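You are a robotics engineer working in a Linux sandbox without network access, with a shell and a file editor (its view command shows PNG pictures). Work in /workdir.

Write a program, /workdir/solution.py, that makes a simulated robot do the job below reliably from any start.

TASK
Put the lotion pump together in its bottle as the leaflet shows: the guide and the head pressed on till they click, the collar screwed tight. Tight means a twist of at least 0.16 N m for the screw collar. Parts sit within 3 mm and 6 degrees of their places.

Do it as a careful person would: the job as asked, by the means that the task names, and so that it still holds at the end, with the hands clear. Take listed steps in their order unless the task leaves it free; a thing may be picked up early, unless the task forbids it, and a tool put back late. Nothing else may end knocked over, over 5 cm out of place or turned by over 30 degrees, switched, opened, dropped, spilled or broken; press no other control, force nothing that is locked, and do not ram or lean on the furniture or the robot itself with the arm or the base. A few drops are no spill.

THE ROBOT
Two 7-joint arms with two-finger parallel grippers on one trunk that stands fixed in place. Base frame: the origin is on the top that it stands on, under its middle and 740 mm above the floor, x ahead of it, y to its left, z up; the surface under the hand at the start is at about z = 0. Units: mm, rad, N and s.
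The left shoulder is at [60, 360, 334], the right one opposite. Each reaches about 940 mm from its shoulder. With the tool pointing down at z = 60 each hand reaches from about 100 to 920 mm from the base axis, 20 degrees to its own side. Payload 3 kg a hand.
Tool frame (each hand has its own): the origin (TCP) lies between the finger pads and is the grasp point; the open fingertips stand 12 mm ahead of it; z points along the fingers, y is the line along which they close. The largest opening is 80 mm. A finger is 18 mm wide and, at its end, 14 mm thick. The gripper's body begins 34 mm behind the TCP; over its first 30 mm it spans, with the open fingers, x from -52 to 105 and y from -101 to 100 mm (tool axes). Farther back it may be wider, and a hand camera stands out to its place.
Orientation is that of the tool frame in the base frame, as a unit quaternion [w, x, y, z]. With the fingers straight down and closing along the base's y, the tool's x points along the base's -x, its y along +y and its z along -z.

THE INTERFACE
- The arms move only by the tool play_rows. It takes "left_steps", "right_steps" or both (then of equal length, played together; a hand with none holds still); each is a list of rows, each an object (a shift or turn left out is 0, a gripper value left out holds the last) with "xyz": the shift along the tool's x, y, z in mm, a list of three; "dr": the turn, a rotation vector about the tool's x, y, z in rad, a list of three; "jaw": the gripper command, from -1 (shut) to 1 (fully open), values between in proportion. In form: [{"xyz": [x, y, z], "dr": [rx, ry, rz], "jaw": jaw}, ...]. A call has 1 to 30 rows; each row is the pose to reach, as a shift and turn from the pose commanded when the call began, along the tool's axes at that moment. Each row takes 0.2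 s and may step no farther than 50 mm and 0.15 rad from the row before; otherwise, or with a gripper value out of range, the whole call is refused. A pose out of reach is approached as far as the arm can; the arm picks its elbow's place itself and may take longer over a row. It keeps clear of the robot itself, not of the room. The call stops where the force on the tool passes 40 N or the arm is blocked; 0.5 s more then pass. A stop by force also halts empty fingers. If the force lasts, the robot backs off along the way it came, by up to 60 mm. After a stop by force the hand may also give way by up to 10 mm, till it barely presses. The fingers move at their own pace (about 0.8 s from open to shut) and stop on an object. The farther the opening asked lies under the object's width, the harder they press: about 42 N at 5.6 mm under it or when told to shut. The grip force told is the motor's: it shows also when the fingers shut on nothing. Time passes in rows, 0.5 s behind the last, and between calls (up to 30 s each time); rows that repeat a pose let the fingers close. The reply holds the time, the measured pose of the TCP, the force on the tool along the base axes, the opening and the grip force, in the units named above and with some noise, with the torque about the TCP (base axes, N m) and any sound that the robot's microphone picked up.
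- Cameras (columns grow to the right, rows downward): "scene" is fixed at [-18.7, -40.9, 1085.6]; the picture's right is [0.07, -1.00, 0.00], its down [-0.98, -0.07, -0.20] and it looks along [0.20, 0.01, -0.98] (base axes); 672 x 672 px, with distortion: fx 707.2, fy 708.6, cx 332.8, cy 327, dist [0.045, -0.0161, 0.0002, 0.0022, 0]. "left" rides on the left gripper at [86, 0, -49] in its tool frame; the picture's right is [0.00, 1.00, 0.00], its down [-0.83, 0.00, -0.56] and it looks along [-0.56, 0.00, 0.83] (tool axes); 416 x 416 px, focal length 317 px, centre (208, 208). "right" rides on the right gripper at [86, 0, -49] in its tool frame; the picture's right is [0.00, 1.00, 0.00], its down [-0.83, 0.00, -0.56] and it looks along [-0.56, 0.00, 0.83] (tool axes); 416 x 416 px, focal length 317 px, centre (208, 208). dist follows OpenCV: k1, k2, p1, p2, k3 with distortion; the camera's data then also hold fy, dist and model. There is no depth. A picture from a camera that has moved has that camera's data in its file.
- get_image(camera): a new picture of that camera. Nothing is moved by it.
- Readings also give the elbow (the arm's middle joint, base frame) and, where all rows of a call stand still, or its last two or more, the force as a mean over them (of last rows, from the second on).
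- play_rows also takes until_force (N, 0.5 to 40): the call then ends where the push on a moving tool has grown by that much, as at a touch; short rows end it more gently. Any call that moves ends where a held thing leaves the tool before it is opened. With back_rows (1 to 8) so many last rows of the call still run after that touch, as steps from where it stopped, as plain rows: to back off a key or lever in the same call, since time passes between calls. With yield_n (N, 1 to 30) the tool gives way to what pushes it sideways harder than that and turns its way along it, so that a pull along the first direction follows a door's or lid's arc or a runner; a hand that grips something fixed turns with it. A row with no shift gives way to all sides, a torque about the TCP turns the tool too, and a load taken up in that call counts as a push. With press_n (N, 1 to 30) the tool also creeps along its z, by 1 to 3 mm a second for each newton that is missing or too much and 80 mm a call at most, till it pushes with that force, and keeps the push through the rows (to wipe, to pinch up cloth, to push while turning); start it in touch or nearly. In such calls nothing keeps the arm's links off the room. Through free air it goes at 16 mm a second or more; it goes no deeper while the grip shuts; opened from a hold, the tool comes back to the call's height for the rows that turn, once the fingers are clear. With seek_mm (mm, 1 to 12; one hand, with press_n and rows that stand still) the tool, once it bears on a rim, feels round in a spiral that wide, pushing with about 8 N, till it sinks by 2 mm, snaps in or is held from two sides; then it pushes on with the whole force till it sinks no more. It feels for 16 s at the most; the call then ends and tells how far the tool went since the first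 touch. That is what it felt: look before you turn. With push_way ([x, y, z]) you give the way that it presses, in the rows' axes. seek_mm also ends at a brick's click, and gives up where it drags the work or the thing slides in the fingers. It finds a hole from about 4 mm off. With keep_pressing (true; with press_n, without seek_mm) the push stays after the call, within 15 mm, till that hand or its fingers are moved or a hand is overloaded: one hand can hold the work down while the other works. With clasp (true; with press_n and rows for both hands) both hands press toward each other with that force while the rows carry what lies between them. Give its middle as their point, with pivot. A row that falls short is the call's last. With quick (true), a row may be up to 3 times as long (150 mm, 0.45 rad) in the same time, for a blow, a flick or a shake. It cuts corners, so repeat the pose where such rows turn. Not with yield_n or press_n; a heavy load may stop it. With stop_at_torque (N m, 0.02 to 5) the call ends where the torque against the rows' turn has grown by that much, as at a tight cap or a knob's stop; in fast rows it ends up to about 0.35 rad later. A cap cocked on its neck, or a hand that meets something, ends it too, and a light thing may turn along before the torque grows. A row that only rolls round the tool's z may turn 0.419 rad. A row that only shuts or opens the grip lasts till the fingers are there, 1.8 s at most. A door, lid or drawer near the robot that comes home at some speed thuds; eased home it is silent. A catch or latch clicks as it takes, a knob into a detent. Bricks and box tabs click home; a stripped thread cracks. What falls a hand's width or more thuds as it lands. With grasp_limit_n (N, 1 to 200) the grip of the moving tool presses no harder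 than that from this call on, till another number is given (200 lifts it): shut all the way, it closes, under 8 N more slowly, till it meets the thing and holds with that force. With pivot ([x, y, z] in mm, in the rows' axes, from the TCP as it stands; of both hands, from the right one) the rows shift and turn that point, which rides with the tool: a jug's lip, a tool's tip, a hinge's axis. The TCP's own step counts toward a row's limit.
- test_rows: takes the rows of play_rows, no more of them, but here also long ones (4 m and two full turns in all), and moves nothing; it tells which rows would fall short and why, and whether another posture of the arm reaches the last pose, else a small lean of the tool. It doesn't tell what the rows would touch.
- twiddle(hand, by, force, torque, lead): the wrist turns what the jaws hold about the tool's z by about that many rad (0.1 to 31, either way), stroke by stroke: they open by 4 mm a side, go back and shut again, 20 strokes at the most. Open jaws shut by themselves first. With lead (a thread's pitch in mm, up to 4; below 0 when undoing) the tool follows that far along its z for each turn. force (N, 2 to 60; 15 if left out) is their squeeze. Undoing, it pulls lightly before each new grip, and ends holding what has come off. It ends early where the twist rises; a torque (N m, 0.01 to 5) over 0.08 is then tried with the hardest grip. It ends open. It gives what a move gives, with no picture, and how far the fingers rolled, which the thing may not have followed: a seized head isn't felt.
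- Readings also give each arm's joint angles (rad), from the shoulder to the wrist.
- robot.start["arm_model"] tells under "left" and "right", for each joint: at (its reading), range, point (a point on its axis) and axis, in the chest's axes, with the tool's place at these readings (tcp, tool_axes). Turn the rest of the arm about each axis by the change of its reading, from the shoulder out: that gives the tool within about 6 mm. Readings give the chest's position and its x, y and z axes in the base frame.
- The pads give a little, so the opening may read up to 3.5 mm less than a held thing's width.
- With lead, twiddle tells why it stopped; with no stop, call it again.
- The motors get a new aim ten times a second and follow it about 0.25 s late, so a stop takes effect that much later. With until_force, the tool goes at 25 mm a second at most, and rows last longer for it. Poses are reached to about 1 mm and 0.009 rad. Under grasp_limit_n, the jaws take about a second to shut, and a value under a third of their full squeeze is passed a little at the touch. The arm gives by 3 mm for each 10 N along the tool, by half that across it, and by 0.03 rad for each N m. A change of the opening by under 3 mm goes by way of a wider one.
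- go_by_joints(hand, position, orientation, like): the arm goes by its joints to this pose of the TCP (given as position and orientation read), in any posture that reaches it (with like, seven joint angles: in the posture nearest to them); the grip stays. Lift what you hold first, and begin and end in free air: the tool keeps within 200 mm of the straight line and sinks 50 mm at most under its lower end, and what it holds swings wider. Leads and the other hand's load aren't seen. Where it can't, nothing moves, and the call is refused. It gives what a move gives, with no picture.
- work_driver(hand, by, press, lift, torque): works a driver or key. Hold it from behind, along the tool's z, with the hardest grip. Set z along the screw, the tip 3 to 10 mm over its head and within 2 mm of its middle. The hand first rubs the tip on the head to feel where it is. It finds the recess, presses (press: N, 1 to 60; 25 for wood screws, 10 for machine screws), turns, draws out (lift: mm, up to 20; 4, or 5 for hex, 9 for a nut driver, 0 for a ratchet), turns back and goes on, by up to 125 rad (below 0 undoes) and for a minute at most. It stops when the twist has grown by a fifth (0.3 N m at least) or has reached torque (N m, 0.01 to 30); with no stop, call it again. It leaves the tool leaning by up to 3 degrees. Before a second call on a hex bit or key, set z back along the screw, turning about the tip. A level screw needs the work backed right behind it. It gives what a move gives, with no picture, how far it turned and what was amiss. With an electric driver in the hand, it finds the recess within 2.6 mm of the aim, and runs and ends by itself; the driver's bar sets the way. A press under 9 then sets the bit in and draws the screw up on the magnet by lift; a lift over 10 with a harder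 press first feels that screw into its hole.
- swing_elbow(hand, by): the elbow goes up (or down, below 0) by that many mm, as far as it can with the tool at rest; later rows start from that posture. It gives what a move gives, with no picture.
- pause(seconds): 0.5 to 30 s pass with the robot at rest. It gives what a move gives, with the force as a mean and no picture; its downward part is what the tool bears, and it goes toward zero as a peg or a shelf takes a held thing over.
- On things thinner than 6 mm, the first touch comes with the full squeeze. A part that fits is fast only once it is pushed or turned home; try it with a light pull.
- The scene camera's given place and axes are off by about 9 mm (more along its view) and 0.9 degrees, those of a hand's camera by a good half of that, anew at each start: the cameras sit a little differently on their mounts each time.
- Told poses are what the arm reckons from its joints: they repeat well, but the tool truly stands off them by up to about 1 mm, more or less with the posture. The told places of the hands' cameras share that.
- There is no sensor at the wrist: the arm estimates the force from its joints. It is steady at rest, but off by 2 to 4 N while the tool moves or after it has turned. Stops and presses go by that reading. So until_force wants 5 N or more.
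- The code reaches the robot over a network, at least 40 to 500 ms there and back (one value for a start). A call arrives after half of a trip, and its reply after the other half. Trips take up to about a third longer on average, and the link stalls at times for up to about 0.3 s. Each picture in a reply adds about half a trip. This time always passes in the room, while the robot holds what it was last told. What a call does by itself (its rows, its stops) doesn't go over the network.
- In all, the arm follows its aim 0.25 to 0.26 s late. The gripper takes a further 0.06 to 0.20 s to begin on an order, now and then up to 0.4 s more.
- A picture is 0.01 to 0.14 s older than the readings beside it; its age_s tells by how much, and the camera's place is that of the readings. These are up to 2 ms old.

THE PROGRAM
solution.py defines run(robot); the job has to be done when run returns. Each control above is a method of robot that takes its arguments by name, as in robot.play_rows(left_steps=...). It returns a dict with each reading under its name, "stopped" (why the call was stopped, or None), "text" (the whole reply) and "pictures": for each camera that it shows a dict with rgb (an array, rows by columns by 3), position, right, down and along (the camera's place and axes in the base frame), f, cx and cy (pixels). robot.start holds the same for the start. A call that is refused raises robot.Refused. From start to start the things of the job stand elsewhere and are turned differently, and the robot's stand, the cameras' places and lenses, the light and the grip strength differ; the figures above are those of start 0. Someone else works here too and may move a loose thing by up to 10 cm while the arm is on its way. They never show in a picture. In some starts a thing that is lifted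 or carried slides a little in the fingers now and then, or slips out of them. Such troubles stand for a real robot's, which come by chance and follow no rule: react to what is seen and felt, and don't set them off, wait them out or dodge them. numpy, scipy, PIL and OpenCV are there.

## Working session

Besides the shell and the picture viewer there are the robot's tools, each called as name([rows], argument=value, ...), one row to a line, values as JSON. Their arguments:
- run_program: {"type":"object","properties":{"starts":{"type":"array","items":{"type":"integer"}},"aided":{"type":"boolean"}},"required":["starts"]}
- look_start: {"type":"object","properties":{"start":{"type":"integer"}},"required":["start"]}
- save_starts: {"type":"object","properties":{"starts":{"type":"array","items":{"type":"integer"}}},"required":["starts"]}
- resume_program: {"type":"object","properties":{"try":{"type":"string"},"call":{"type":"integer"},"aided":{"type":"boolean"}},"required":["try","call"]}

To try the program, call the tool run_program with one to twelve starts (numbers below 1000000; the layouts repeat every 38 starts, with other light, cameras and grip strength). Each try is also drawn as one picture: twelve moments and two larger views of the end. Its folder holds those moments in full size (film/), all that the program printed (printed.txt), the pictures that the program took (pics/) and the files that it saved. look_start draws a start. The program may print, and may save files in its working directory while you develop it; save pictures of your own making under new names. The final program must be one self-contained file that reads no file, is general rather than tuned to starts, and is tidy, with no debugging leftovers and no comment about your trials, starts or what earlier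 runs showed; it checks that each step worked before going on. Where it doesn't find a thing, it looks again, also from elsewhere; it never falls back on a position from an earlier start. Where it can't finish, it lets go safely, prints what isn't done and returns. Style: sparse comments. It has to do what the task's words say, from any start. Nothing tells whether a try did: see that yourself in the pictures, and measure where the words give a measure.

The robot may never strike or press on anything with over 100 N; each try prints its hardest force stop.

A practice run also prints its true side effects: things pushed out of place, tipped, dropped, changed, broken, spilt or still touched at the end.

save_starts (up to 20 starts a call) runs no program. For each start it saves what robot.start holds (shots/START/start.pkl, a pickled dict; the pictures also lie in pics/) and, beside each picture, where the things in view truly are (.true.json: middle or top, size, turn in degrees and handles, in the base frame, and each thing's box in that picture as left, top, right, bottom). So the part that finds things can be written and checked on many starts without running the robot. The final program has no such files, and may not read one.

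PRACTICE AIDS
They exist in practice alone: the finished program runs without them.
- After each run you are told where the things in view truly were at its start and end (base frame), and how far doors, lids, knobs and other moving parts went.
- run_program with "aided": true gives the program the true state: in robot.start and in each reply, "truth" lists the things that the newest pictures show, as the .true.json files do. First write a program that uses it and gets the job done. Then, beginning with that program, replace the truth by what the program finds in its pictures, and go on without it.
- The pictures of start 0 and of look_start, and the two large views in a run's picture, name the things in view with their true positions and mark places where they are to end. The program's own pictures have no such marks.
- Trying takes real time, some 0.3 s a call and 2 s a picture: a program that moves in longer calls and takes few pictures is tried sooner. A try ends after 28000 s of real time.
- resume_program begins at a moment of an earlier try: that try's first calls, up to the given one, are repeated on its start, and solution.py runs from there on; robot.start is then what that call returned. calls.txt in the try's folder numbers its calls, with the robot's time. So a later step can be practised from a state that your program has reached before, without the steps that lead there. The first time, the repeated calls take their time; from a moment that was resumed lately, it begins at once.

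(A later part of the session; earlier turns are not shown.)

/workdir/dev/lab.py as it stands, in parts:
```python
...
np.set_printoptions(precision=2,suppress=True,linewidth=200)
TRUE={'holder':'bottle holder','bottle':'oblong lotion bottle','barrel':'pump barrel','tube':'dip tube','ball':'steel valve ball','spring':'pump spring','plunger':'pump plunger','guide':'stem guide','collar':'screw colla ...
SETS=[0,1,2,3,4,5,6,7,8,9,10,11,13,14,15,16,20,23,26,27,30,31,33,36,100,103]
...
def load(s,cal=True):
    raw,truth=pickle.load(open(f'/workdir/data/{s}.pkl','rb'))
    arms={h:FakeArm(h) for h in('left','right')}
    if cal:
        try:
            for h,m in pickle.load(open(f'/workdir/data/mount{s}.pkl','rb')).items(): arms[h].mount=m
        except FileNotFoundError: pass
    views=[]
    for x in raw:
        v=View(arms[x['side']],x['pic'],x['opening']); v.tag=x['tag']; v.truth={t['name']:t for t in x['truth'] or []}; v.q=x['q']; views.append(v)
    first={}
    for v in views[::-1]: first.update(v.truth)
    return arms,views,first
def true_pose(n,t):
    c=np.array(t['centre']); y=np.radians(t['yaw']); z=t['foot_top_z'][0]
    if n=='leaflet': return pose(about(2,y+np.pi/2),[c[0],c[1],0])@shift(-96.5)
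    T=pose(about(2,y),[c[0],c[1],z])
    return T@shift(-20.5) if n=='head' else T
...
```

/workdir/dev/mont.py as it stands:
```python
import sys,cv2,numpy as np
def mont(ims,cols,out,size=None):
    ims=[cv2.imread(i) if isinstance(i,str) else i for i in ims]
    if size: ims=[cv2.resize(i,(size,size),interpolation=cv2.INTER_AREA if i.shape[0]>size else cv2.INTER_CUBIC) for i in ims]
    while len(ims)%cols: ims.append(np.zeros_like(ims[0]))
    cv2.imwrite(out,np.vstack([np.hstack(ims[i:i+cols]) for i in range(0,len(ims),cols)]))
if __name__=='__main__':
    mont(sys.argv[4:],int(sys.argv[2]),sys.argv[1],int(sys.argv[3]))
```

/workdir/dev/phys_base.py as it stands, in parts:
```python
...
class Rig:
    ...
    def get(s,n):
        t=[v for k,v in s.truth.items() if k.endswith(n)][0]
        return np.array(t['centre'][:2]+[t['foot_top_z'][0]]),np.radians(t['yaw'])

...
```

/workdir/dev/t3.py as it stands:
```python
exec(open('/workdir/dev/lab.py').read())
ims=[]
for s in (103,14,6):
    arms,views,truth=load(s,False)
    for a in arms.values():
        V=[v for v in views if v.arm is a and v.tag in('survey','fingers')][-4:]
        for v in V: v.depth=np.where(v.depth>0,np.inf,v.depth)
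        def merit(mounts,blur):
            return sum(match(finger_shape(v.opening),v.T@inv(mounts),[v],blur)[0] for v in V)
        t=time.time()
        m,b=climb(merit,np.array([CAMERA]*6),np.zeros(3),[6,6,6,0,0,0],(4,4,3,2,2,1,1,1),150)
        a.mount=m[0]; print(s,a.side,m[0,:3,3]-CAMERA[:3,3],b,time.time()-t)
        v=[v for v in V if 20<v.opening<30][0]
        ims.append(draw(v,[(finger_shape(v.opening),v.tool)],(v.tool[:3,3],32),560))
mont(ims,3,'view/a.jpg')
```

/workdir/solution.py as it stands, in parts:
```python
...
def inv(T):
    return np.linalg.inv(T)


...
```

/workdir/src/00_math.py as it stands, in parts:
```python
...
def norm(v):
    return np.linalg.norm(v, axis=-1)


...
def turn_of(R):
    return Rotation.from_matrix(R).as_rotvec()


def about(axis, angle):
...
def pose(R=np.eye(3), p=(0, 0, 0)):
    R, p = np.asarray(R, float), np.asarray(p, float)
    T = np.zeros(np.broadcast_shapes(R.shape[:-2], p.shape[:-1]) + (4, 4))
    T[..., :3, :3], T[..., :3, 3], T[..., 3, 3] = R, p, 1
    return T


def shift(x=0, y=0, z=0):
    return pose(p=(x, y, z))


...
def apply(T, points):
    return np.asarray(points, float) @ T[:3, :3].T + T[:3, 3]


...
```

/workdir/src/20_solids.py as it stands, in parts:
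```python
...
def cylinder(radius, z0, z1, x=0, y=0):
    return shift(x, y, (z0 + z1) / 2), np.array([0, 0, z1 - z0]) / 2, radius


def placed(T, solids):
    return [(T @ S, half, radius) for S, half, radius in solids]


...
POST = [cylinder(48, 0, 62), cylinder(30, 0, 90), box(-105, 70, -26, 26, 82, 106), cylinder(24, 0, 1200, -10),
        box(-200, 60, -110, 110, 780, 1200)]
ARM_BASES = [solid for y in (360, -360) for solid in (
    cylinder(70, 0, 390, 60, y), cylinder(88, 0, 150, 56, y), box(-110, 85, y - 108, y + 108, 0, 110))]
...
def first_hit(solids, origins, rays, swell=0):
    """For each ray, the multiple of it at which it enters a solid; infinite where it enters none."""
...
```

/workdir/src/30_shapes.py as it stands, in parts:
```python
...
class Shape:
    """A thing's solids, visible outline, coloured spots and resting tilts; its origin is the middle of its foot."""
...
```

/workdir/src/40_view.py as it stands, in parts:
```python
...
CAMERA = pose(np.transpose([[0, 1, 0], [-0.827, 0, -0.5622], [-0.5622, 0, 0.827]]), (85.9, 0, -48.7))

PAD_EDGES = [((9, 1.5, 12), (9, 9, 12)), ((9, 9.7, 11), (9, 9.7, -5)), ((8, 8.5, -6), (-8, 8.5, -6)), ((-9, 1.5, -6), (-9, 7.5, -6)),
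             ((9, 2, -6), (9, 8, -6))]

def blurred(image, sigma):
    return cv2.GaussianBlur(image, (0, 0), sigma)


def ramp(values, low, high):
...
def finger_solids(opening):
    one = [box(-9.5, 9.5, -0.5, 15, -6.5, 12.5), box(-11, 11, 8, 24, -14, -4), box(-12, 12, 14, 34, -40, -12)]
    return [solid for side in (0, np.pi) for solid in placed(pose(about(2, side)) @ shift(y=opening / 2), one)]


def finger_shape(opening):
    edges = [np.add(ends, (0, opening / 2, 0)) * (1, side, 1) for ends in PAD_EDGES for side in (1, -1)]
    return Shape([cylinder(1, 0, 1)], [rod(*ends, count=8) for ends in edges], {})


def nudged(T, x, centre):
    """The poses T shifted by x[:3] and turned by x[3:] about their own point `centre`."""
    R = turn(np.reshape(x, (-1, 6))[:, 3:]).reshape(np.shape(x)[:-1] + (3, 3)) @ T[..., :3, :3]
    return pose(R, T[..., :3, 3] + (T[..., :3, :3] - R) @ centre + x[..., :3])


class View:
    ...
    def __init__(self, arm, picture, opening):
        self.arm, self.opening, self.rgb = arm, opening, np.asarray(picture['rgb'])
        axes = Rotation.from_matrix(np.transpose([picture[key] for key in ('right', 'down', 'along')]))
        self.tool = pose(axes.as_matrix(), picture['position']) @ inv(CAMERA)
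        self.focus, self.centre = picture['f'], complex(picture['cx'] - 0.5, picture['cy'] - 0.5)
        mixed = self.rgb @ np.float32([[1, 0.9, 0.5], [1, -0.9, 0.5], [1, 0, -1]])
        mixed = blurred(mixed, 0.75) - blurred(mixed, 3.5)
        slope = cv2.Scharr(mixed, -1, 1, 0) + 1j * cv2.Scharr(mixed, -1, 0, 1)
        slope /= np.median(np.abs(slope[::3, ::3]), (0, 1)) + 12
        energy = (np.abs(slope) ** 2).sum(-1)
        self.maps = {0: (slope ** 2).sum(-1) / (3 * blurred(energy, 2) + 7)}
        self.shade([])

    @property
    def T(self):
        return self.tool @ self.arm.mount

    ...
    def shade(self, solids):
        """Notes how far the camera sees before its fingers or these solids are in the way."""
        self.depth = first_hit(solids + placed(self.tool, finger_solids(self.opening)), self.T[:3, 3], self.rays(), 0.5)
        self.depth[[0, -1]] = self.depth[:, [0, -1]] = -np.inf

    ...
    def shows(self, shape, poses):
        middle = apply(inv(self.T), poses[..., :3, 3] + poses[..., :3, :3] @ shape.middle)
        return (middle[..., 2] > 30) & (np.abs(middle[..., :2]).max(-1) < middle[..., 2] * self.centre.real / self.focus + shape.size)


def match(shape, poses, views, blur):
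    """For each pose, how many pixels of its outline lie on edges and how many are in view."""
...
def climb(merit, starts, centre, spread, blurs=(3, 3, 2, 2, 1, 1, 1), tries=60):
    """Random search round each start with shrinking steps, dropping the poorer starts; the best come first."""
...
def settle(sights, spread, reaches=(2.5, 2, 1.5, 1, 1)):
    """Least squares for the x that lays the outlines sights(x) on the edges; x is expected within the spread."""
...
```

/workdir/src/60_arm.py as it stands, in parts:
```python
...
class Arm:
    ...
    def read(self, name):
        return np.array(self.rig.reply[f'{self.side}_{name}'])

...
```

View /workdir/view/a.jpg

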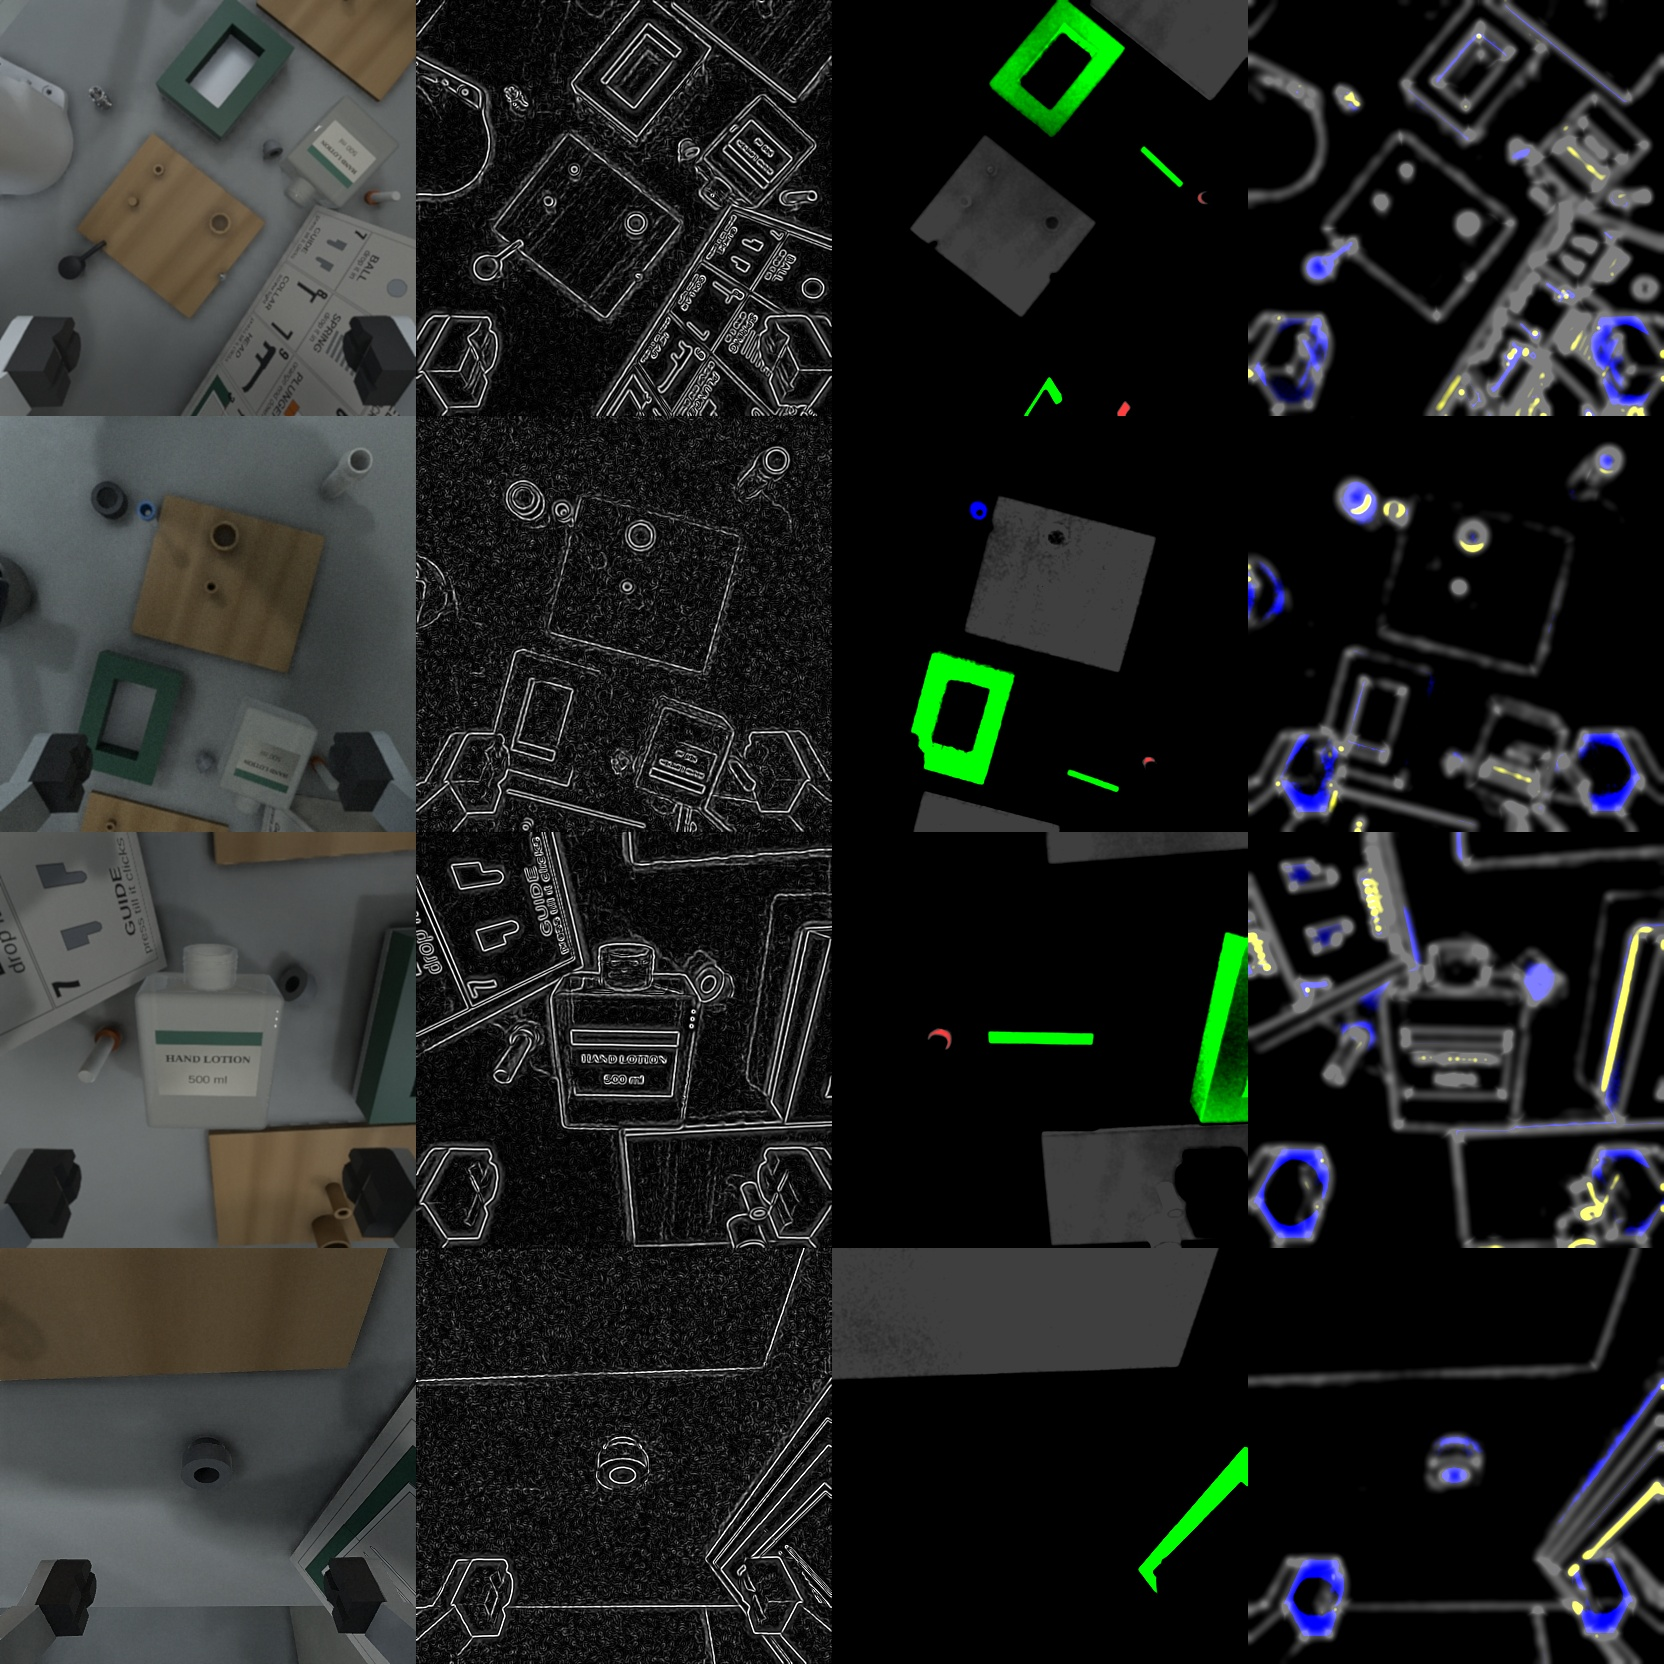

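```bash
cd /workdir && python3 - <<'E'
s=open('src/40_view.py').read()
s=s.replace("first_hit(solids + placed(self.tool, finger_solids(self.opening)), self.T","first_hit(solids, self.T").replace("before its fingers or these solids","before these solids").replace("        self.shade([])\n","        self.fingers = placed(self.tool, finger_solids(opening))\n        self.shade([])\n")
open('src/40_view.py','w').write(s)
s=open('dev/lab.py').read().replace("x['truth'] or []","x.get('truth') or []").replace("x['q']","x.get('q')").replace("first={}","first=dict(truth)")
open('dev/lab.py','w').write(s)
E
sed -i '/v.depth=/d' dev/t3.py; sed -i "s/ and v.tag in('survey','fingers')\]\[-4:\]/]; V=V[:2]+[v for v in V if 20<v.opening<30]/" dev/t3.py; python3 dev/t3.py
```

```text
103 left [-3.17  5.52  4.84] [368.96 368.51 361.47 360.54] 0.14315080642700195
103 right [10.31 -1.18 -5.8 ] [551.25 545.3  543.97 542.47] 0.13581514358520508
14 left [ 8.26 -0.76 -8.09] [573.97 567.32 565.1  562.45] 0.12515974044799805
14 right [ 0.6   1.42 -2.25] [615.43 615.23 615.1  613.65] 0.13136982917785645
6 left [ 6.43 -0.83 -4.59] [585.1  580.45 578.61 575.15] 0.14155244827270508
6 right [-2.79 -1.27  2.3 ] [657.64 654.7  652.2  643.77] 0.13293743133544922
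```

View /workdir/view/a.jpg

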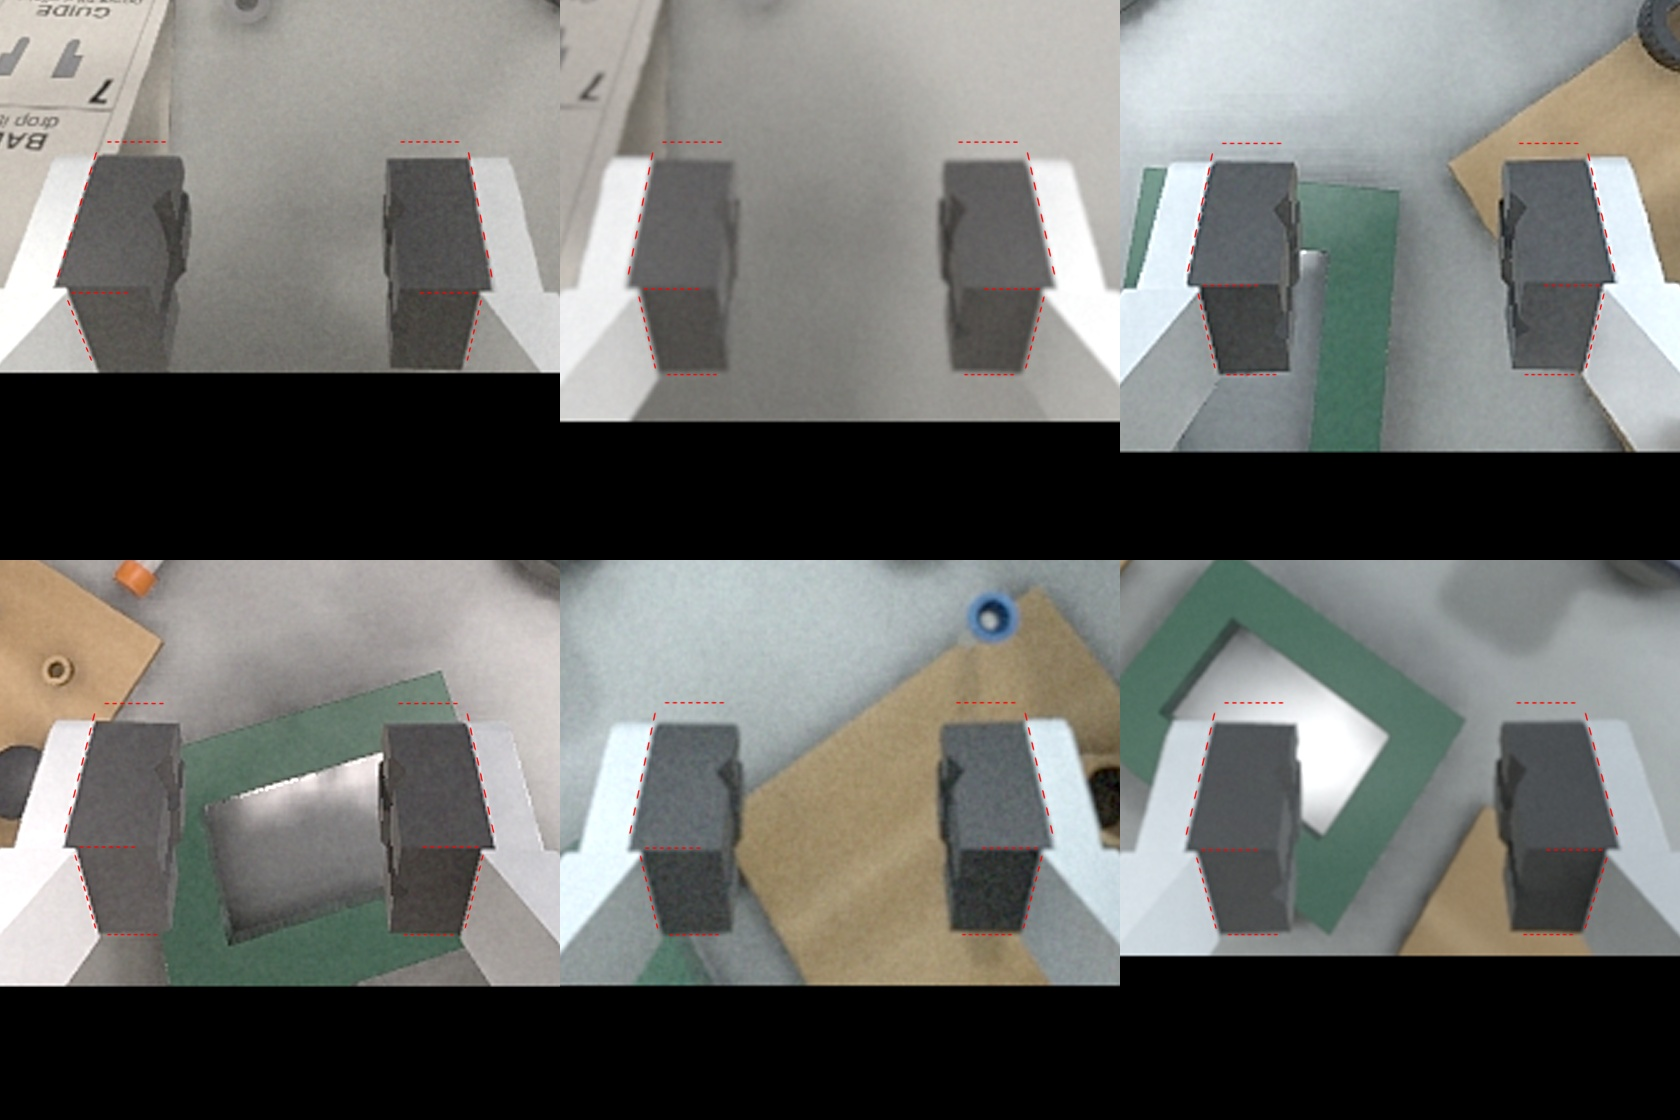

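```bash
cd /workdir && sed -i 's/((9, 1.5, 12), (9, 9, 12)), ((9, 9.7, 11), (9, 9.7, -5))/((9, 1.5, 9.4), (9, 9, 9.4)), ((9, 9.6, 8.5), (9, 9.6, -5))/' src/40_view.py && cat > dev/cal1.py <<'E'
exec(open('/workdir/dev/lab.py').read())
Z=np.zeros(3)
for s in [int(a) for a in sys.argv[1:]]:
    arms,views,truth=load(s,False)
    for a in arms.values():
        V=[v for v in views if v.arm is a]; V=V[:2]+[v for v in V if 20<v.opening<30]
        m,b=climb(lambda M,blur:sum(match(finger_shape(v.opening),v.T@inv(M),[v],blur)[0] for v in V),np.array([CAMERA]*6),Z,[6,6,6,0,0,0],(4,4,3,2,2,1,1,1),150)
        a.mount=m[0]
    names=['holder','small board','large board']; P=[true_pose(n,truth[TRUE[n]]) for n in names]
    views=[v for v in views if all(norm(np.subtract(v.truth[TRUE[n]]['centre'],truth[TRUE[n]]['centre']))<2 for n in names if TRUE[n] in v.truth)]
    for v in views: v.shade(v.fingers+POST)
    for a in arms.values():
        V=[v for v in views if v.arm is a and v.tag=='survey']
        m,b=climb(lambda M,blur:sum(match(SHAPES[n],v.T@M@inv(v.tool)@T,[v],blur)[0] for v in V for n,T in zip(names,P)),np.array([inv(a.mount)]*2),Z,[0.5,0.5,0.5,.01,.01,.01],(4,3,2,2,1,1))
        a.mount=inv(m[0])
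    A=list(arms.values())
    pairs=[(i,k) for i,v in enumerate(views) for k in range(3) if v.shows(SHAPES[names[k]],P[k])]
    def sights(x):
        x=x.reshape(-1,6); M=nudged(inv(np.array([a.mount for a in A])),x[:2],Z); Q=nudged(np.array(P),x[2:5],Z); W=inv(nudged(np.array([v.tool for v in views]),x[5:],Z))
        return [(views[i],SHAPES[names[k]],M[A.index(views[i].arm)]@W[i]@Q[k],0.2) for i,k in pairs]
    t=time.time()
    x=settle(sights,np.array([[5,5,5,.02,.02,.02]]*2+[[.4,.4,0,0,0,.01]]*3+[[.5,.5,.5,0,0,0]]*len(views)).ravel(),(2.5,2,1,1)).reshape(-1,6)
    for a,d in zip(A,x): a.mount=inv(nudged(inv(a.mount),d,Z))
    print(s,x[0,:3],x[1,:3],'H',x[2,:2],'view sd',x[5:,:3].std(0),[round(float(np.divide(*match(SHAPES[n],nudged(T,d,Z)[None],views,0))[0]),2) for n,T,d in zip(names,P,x[2:])],[np.degrees(norm(turn_of(a.mount[:3,:3]@CAMERA[:3,:3].T))).round(1).item() for a in A],flush=True)
    pickle.dump({h:a.mount for h,a in arms.items()},open(f'data/mount{s}.pkl','wb'))
E
export OMP_NUM_THREADS=1 OPENBLAS_NUM_THREADS=1; time (python3 dev/cal1.py 0 1 2 3 4 5 6 7 8 9 10 11 > /tmp/a & python3 dev/cal1.py 13 14 15 16 20 23 26 27 30 31 33 36 > /tmp/b; wait); cat /tmp/a /tmp/b
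```

```text
0 [ 0.81 -1.4   0.21] [-0.04 -1.03 -0.43] H [0.64 0.19] view sd [0.37 0.36 0.18] [0.61, 0.55, 0.49] [0.8, 0.6]
1 [-0.24 -0.87 -0.9 ] [ 0.44 -0.38  0.28] H [0.49 0.16] view sd [0.52 0.39 0.28] [0.55, 0.54, 0.53] [0.6, 0.3]
2 [ 0.31 -1.    0.08] [-0.45 -0.1  -0.15] H [0.05 0.14] view sd [0.4  0.39 0.22] [0.57, 0.56, 0.56] [0.2, 0.5]
3 [ 0.22 -0.9   0.58] [-0.95 -0.08  0.19] H [ 0.56 -0.44] view sd [0.34 0.32 0.24] [0.55, 0.58, 0.5] [0.3, 0.3]
4 [0.41 0.07 1.19] [ 0.74  0.15 -0.09] H [ 0.29 -0.  ] view sd [0.5  0.38 0.22] [0.53, 0.54, 0.54] [1.0, 0.7]
5 [-0.03 -1.68 -0.77] [ 0.07 -1.04  0.1 ] H [ 0.06 -0.04] view sd [0.38 0.41 0.22] [0.63, 0.56, 0.6] [0.5, 0.7]
6 [-0.53  0.12  0.19] [-0.3  -1.    0.16] H [0.15 0.08] view sd [0.49 0.41 0.26] [0.54, 0.55, 0.56] [0.5, 0.3]
7 [-0.51 -0.68  0.17] [ 0.01 -0.34 -0.09] H [ 0.21 -0.14] view sd [0.5  0.44 0.26] [0.56, 0.62, 0.53] [0.5, 0.7]
8 [-0.61  0.4   0.26] [ 1.08  1.25 -0.29] H [ 0.87 -0.54] view sd [0.3  0.32 0.2 ] [0.55, 0.59, 0.61] [0.3, 0.4]
9 [ 0.95 -0.52  0.33] [ 0.88 -0.7   0.36] H [-0.07  0.02] view sd [0.57 0.47 0.28] [0.55, 0.59, 0.55] [0.3, 0.5]
10 [ 0.59 -0.43  0.45] [ 0.45 -1.21  0.19] H [-0.19 -0.34] view sd [0.46 0.41 0.26] [0.58, 0.66, 0.57] [1.4, 0.5]
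11 [0.29 0.13 0.08] [ 1.39 -0.71  0.7 ] H [0.04 0.73] view sd [0.53 0.66 0.25] [0.58, 0.55, 0.59] [0.2, 0.3]
13 [-0.51  0.08  0.55] [-0.    0.5  -0.22] H [ 0.15 -0.23] view sd [0.48 0.41 0.23] [0.6, 0.56, 0.54] [0.5, 0.2]
14 [-0.3  -0.98 -0.56] [0.37 0.69 0.3 ] H [0.07 0.04] view sd [0.55 0.42 0.44] [0.53, 0.56, 0.5] [0.6, 0.3]
15 [1.34 0.19 0.16] [1.51 1.12 0.76] H [-0.25 -0.3 ] view sd [0.44 0.32 0.29] [0.61, 0.59, 0.56] [0.6, 0.6]
16 [-0.36  0.24  0.39] [-0.2   0.37  0.13] H [-0.08 -0.1 ] view sd [0.51 0.51 0.31] [0.57, 0.56, 0.51] [0.2, 0.6]
20 [ 0.75  0.18 -0.32] [ 0.44 -0.57  0.52] H [-0.22  0.45] view sd [0.52 0.46 0.27] [0.51, 0.57, 0.47] [0.2, 0.2]
23 [-0.08 -0.05  0.78] [-0.31 -0.54 -0.24] H [-0.35 -0.24] view sd [0.45 0.47 0.37] [0.56, 0.5, 0.54] [0.3, 0.6]
26 [-0.29 -0.26 -0.07] [-0.4  -0.45 -0.29] H [-0.95 -0.9 ] view sd [0.53 0.35 0.4 ] [0.65, 0.6, 0.45] [0.9, 0.3]
27 [-0.57 -1.29 -0.05] [0.07 0.19 0.06] H [-0.32  0.16] view sd [0.52 0.54 0.29] [0.63, 0.56, 0.52] [0.4, 0.3]
30 [-0.27  0.   -0.05] [ 0.91 -0.23 -0.38] H [ 0.22 -0.22] view sd [0.42 0.44 0.35] [0.58, 0.57, 0.59] [0.4, 0.9]
31 [-0.3   0.72 -0.79] [-0.3  -0.67  0.73] H [-0.5   0.65] view sd [0.45 0.39 0.3 ] [0.61, 0.55, 0.56] [0.6, 0.4]
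33 [ 1.03 -0.79  0.88] [ 0.25 -0.73 -0.2 ] H [-0.3   0.19] view sd [0.53 0.56 0.43] [0.6, 0.51, 0.51] [0.3, 0.5]
36 [ 0.04 -1.47  0.45] [ 0.27 -0.72  0.06] H [-0.01 -0.07] view sd [0.47 0.4  0.24] [0.63, 0.57, 0.53] [0.5, 0.3]
real	0m27.574s
user	0m49.738s
sys	0m0.802s
```

```bash
cd /workdir && cat > dev/cal2.py <<'E'
exec(open('/workdir/dev/lab.py').read())
Z=np.zeros(3); cams=[]
for s in SETS[:24]:
    arms,views,truth=load(s)
    for a in arms.values():
        V=[v for v in views if v.arm is a]; V=V[:1]+[v for v in V if 20<v.opening<30]
        cams.append((a,V,inv(a.mount)))
PAD_EDGES=np.array(PAD_EDGES,float)
for it in range(4):
    D=[]
    for a,V,M0 in cams:
        F=[finger_shape(v.opening) for v in V]
        m,b=climb(lambda M,blur:sum(match(f,v.T@M,[v],blur)[0] for v,f in zip(V,F)),M0[None],Z,[1,1,1,0,0,0],(2,1,1))
        x=settle(lambda x:[(v,f,nudged(m[0],x,Z),1) for v,f in zip(V,F)],np.array([1,1,1,0,0,0.]))
        a.M=nudged(m[0],x,Z); D.append((inv(M0)@a.M)[:3,3])
    D=np.array(D); print('delta',D.mean(0),D.std(0))
    for k,e in enumerate(PAD_EDGES):
        sh={sd:Shape([cylinder(1,500,501)],[rod(*(e*[1,sd,1]),count=8)],{}) for sd in(1,-1)}
        def sights(x):
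            N={sd:nudged(np.eye(4),x*[1,sd,1,sd,1,sd],e.mean(0)*[1,sd,1]) for sd in (1,-1)}
            return [(v,sh[sd],a.M@shift(y=sd*v.opening/2)@N[sd],1) for a,V,_ in cams for v in V for sd in(1,-1)]
        x=settle(sights,np.array([.2,.2,.2,.01,0,.01]),(2,1,1))
        PAD_EDGES[k]=apply(nudged(np.eye(4),x,e.mean(0)),e)+D.mean(0)*[1,0,1]
    print(PAD_EDGES.reshape(-1,6).round(2).tolist())
E
export OMP_NUM_THREADS=1 OPENBLAS_NUM_THREADS=1; time python3 dev/cal2.py
```

```text
delta [-0.17 -0.07 -0.15] [0.4  0.26 0.32]
[[7.87, 1.5, 9.75, 7.95, 9.0, 9.85], [9.26, 9.35, 8.35, 9.26, 9.4, -5.15], [7.83, 7.98, -6.78, -8.17, 8.0, -6.78], [-8.97, 1.5, -5.97, -9.02, 7.5, -6.08], [8.73, 2.0, -6.07, 8.72, 8.0, -6.08]]
delta [ 0.01 -0.07 -0.  ] [0.4  0.26 0.32]
[[7.61, 1.5, 9.94, 7.71, 9.0, 10.04], [9.3, 9.33, 8.35, 9.3, 9.39, -5.15], [7.83, 7.96, -6.81, -8.17, 7.97, -6.81], [-8.83, 1.5, -6.02, -8.89, 7.5, -6.15], [8.93, 2.0, -6.18, 8.92, 8.0, -6.2]]
delta [ 0.   -0.07 -0.  ] [0.4  0.26 0.32]
[[7.48, 1.5, 10.04, 7.58, 9.0, 10.13], [9.3, 9.33, 8.35, 9.3, 9.39, -5.15], [7.83, 7.96, -6.81, -8.17, 7.97, -6.81], [-8.73, 1.51, -6.07, -8.79, 7.5, -6.19], [9.04, 2.0, -6.25, 9.03, 8.0, -6.26]]
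delta [ 0.   -0.07 -0.  ] [0.4  0.26 0.32]
[[7.42, 1.51, 10.08, 7.52, 9.0, 10.17], [9.3, 9.33, 8.35, 9.3, 9.39, -5.15], [7.83, 7.96, -6.81, -8.17, 7.97, -6.81], [-8.66, 1.51, -6.1, -8.73, 7.5, -6.22], [9.11, 2.0, -6.29, 9.09, 8.0, -6.3]]
real	0m18.451s
user	0m17.860s
sys	0m0.575s
```

```bash
cd /workdir && python3 - <<'E'
import re
s=open('src/40_view.py').read()
i=s.index('PAD_EDGES =');j=s.index('\n\n\ndef blurred')
s=s[:i]+'''PAD_EDGES = [((7.4, 1.5, 10.1), (7.5, 9, 10.15)), ((9.3, 9.33, 8.3), (9.3, 9.39, -5.1)), ((7.8, 7.96, -6.8), (-8.2, 7.96, -6.8)),
             ((-8.7, 1.5, -6.1), (-8.7, 7.5, -6.2)), ((9.1, 2, -6.3), (9.1, 8, -6.3))]'''+s[j:]
open('src/40_view.py','w').write(s)
E
cat > dev/ref.py <<'E'
exec(open('/workdir/dev/lab.py').read())
for s in [int(a) for a in sys.argv[1:]]:
    arms,views,truth=load(s); ref={}; out=[]
    for v in views: v.shade(v.fingers+POST+ARM_BASES)
    for n,tn in TRUE.items():
        if tn not in truth: continue
        t=truth[tn]; sh=SHAPES[n]; T=true_pose(n,t)
        V=[v for v in views if tn in v.truth and norm(np.subtract(v.truth[tn]['centre'],t['centre']))<2]
        if not V: continue
        def merit(P,blur):
            f,tot=match(sh,P,V,blur); return f-0.2*tot
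        if t['tilt']>2 and n!='ball':
            Y=np.arange(0,6.28,0.15)
            R=about(2,Y)@about(0,np.radians(t['tilt']))
            if t['tilt']<40: R=R@about(2,np.radians(t['yaw'])-Y)
            P=pose(R,t['centre']-R@(sh.middle+[20.5*(n=='head'),0,0])); sp=np.array([3,3,3,.08,.08,.08])
            P=P[np.argsort(-merit(P,4))[:8]]
        else: P=np.array([T]*2); sp=np.array([1.5,1.5,0,0,0,.02*(sh.period>0)])
        if n=='leaflet': sp=np.array([6,6,3,.01,.03,.01]); P=np.array([T]*8)
        P,b=climb(merit,P,sh.middle,sp); T=P[0]
        x=settle(lambda x:[(v,sh,inv(v.T)@nudged(T,x,sh.middle),0.2) for v in V],sp); T=nudged(T,x,sh.middle)
        ref[n]=T; f,tot=match(sh,T[None],V,1)
        out.append(f"{n[:4]} {f[0]/max(tot[0],1):.2f}"+(f"/{norm(T[:2,3]-true_pose(n,t)[:2,3]):.1f}" if t['tilt']<=2 else f"T{np.degrees(np.arccos(T[2,2].clip(-1,1))):.0f}/{t['tilt']}"))
    print(s,' '.join(out),flush=True); pickle.dump(ref,open(f'data/ref{s}.pkl','wb'))
E
cat > dev/par.sh <<'E'
#!/bin/bash
export OMP_NUM_THREADS=1 OPENBLAS_NUM_THREADS=1
python3 $1 0 1 2 3 4 5 6 7 8 9 10 11 > /tmp/a 2>&1 & python3 $1 13 14 15 16 20 23 26 27 30 31 33 36 > /tmp/b 2>&1; wait; cat /tmp/a /tmp/b
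E
chmod +x dev/par.sh; time dev/par.sh dev/ref.py
```

```text
0 hold 0.73/0.7 bott 0.66/0.8 barr 0.63/0.2 tube 0.63/0.7 ball 0.24/0.5 spri 0.24/0.8 plun 0.63/1.1 guid 0.60/0.8 coll 0.63/1.3 head 0.66/0.8 leaf 0.90/0.4 smal 0.69/0.5 larg 0.61/0.6
1 hold 0.73/0.7 bott 0.69T94/90 barr 0.62/0.7 tube 0.63/0.8 ball 0.29/0.6 spri 0.32/0.8 plun 0.65/1.1 guid 0.67/0.6 coll 0.58T18/17 head 0.58/0.8 leaf 0.92/0.3 smal 0.68/0.8 larg 0.68/0.7
2 hold 0.70/0.2 bott 0.60T6/6 barr 0.54/1.0 tube 0.61/0.6 ball 0.31/0.3 spri 0.30/0.2 plun 0.55/0.3 guid 0.40T67/66 coll 0.60/0.7 head 0.57/0.4 leaf 0.89/0.3 smal 0.70/0.1 larg 0.72/0.3
3 hold 0.67/1.0 bott 0.61/0.9 barr 0.62/0.2 tube 0.71/0.6 ball 0.36/0.8 spri 0.22/0.9 plun 0.63/0.9 guid 0.52/1.8 coll 0.63/1.2 head 0.58/0.9 leaf 0.92/1.0 smal 0.70/1.3 larg 0.58/0.9
4 hold 0.70/0.5 bott 0.57T10/10 barr 0.57/0.9 tube 0.60/0.5 ball 0.37/2.1 spri 0.26/0.1 plun 0.56/0.6 guid 0.54/0.3 coll 0.60/0.8 head 0.57/0.5 leaf 0.87/0.6 smal 0.70/0.6 larg 0.68/0.8
5 hold 0.76/0.3 bott 0.62T7/7 barr 0.54/1.5 tube 0.55/1.1 ball 0.23T0/96 spri 0.26/0.8 plun 0.61/0.5 guid 0.52/1.1 coll 0.81/0.2 head 0.61/0.1 leaf 0.89/0.3 smal 0.68/0.1 larg 0.74/0.8
6 hold 0.69/0.3 bott 0.53T93/90 barr 0.54/0.6 tube 0.62/0.5 ball 0.33/0.7 spri 0.19/1.1 plun 0.51/0.4 guid 0.35T68/66 coll 0.67/0.7 head 0.60/1.5 leaf 0.78/0.7 smal 0.71/0.5 larg 0.69/0.6
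7 hold 0.72/0.5 bott 0.65/0.6 barr 0.61/1.2 tube 0.60/0.6 ball 0.28/0.9 spri 0.23/1.1 plun 0.59/0.7 guid 0.56/0.6 coll 0.70/0.9 head 0.67/0.3 leaf 0.88/1.7 smal 0.77/0.1 larg 0.65/0.8
8 hold 0.67/1.0 bott 0.50/0.5 barr 0.64/0.7 tube 0.59/1.3 ball 0.41/0.3 spri 0.23T103/90 plun 0.54/0.7 guid 0.68/0.4 coll 0.55/0.8 head 0.63/0.2 leaf 0.78/0.2 smal 0.71/0.3 larg 0.74/0.4
9 hold 0.72/0.0 bott 0.67T94/90 barr 0.67/0.7 tube 0.66/0.5 ball 0.24/0.4 spri 0.31/0.3 plun 0.63/0.2 guid 0.71/0.4 coll 0.72/1.1 head 0.62/0.9 leaf 0.90/1.2 smal 0.74/0.5 larg 0.71/0.4
10 hold 0.76/0.5 bott 0.61/0.9 barr 0.60/0.9 tube 0.63/0.7 ball 0.38/0.7 spri 0.30/1.9 plun 0.63/0.8 guid 0.48T91/90 coll 0.70/0.7 head 0.60/0.3 leaf 0.81/1.8 smal 0.81/0.1 larg 0.74/0.4
11 hold 0.75/0.8 bott 0.61/0.9 barr 0.67/1.1 tube 0.63/2.1 ball 0.31/0.5 spri 0.34/0.6 plun 0.61/0.4 guid 0.57/1.3 coll 0.62/1.0 head 0.65/1.0 leaf 0.90/0.8 smal 0.72/0.7 larg 0.74/1.0
13 hold 0.74/0.0 bott 0.65T93/90 barr 0.65/0.5 tube 0.62/0.7 ball 0.31/0.2 spri 0.22/1.4 plun 0.59/0.8 guid 0.47/0.9 coll 0.68/0.8 head 0.60T179/180 leaf 0.90/1.1 smal 0.70/0.3 larg 0.73/0.3
14 hold 0.68/0.5 bott 0.61/0.6 barr 0.58/1.0 tube 0.54T83/85 ball 0.35/0.5 spri 0.31/0.2 plun 0.70T94/95 guid 0.51/1.2 coll 0.67/0.9 head 0.62/0.5 leaf 0.91/0.7 smal 0.71/1.0 larg 0.65/0.8
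15 hold 0.77/0.8 bott 0.65/0.6 barr 0.64/0.2 tube 0.61/0.6 ball 0.33/0.8 spri 0.25/0.9 plun 0.60/0.4 guid 0.73/0.5 coll 0.66/0.2 head 0.68/0.6 leaf 0.90/0.7 smal 0.74/0.8 larg 0.72/0.9
16 hold 0.72/0.1 bott 0.55/0.7 barr 0.65/0.2 tube 0.55/0.6 ball 0.35/0.6 spri 0.24T90/90 plun 0.58/0.8 guid 0.54/0.8 coll 0.64/0.5 head 0.58/1.1 leaf 0.92/1.3 smal 0.71/1.0 larg 0.67/0.3
20 hold 0.68/0.5 bott 0.60T9/9 barr 0.63/0.6 tube 0.72/0.7 ball 0.33/1.0 spri 0.20/0.1 plun 0.60/0.4 guid 0.40T89/90 coll 0.72/0.5 head 0.58/1.3 leaf 0.90/0.3 smal 0.71/0.7 larg 0.62/0.9
23 hold 0.69/0.5 bott 0.61T6/6 barr 0.58T87/86 tube 0.65/0.5 ball 0.36/0.9 spri 0.31/0.9 plun 0.57/0.4 guid 0.53/0.6 coll 0.51/0.7 head 0.49/1.5 leaf 0.92/0.4 smal 0.65/0.6 larg 0.69/0.9
26 hold 0.82/1.2 bott 0.72/0.5 barr 0.64/0.8 tube 0.64/1.3 ball 0.42/0.6 spri 0.30/0.8 plun 0.63/0.2 guid 0.49T90/90 coll 0.66T19/21 head 0.70/0.8 leaf 0.90/0.3 smal 0.76/0.3 larg 0.55/0.3
27 hold 0.79/0.3 bott 0.62T93/90 barr 0.65/0.4 tube 0.68/0.6 ball 0.39/0.7 spri 0.29/0.3 plun 0.63/0.3 guid 0.73/0.7 coll 0.70/0.5 head 0.69/1.0 leaf 0.83/1.5 smal 0.76/0.8 larg 0.69/0.4
30 hold 0.71/0.3 bott 0.59T94/90 barr 0.62/0.8 tube 0.53T93/94 ball 0.27/0.4 spri 0.27/0.6 plun 0.65/0.5 guid 0.55/0.7 coll 0.59T13/13 head 0.68/0.7 leaf 0.84/0.9 smal 0.73/0.3 larg 0.74/0.3
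31 hold 0.76/1.1 bott 0.57T93/90 barr 0.60/0.3 tube 0.57/0.9 ball 0.31/1.1 spri 0.26/0.6 plun 0.69T92/95 guid 0.53/0.6 coll 0.74/0.8 head 0.64/0.7 leaf 0.92/1.2 smal 0.71/0.6 larg 0.70/0.8
33 hold 0.78/0.6 bott 0.62T12/12 barr 0.63/0.5 tube 0.58/0.7 ball 0.27/0.7 spri 0.30/0.8 plun 0.56/0.2 guid 0.64/1.3 coll 0.65T20/19 head 0.69/0.8 leaf 0.97/0.7 smal 0.71/0.6 larg 0.64/0.5
36 hold 0.77/0.2 bott 0.57/0.1 barr 0.65T86/86 tube 0.69/0.7 ball 0.32/0.1 spri 0.12T93/90 plun 0.60/0.8 guid 0.56/0.6 coll 0.68/0.7 head 0.65/1.2 leaf 0.89/1.1 smal 0.74/0.6 larg 0.69/0.1
real	0m50.636s
user	1m31.909s
sys	0m0.925s
```

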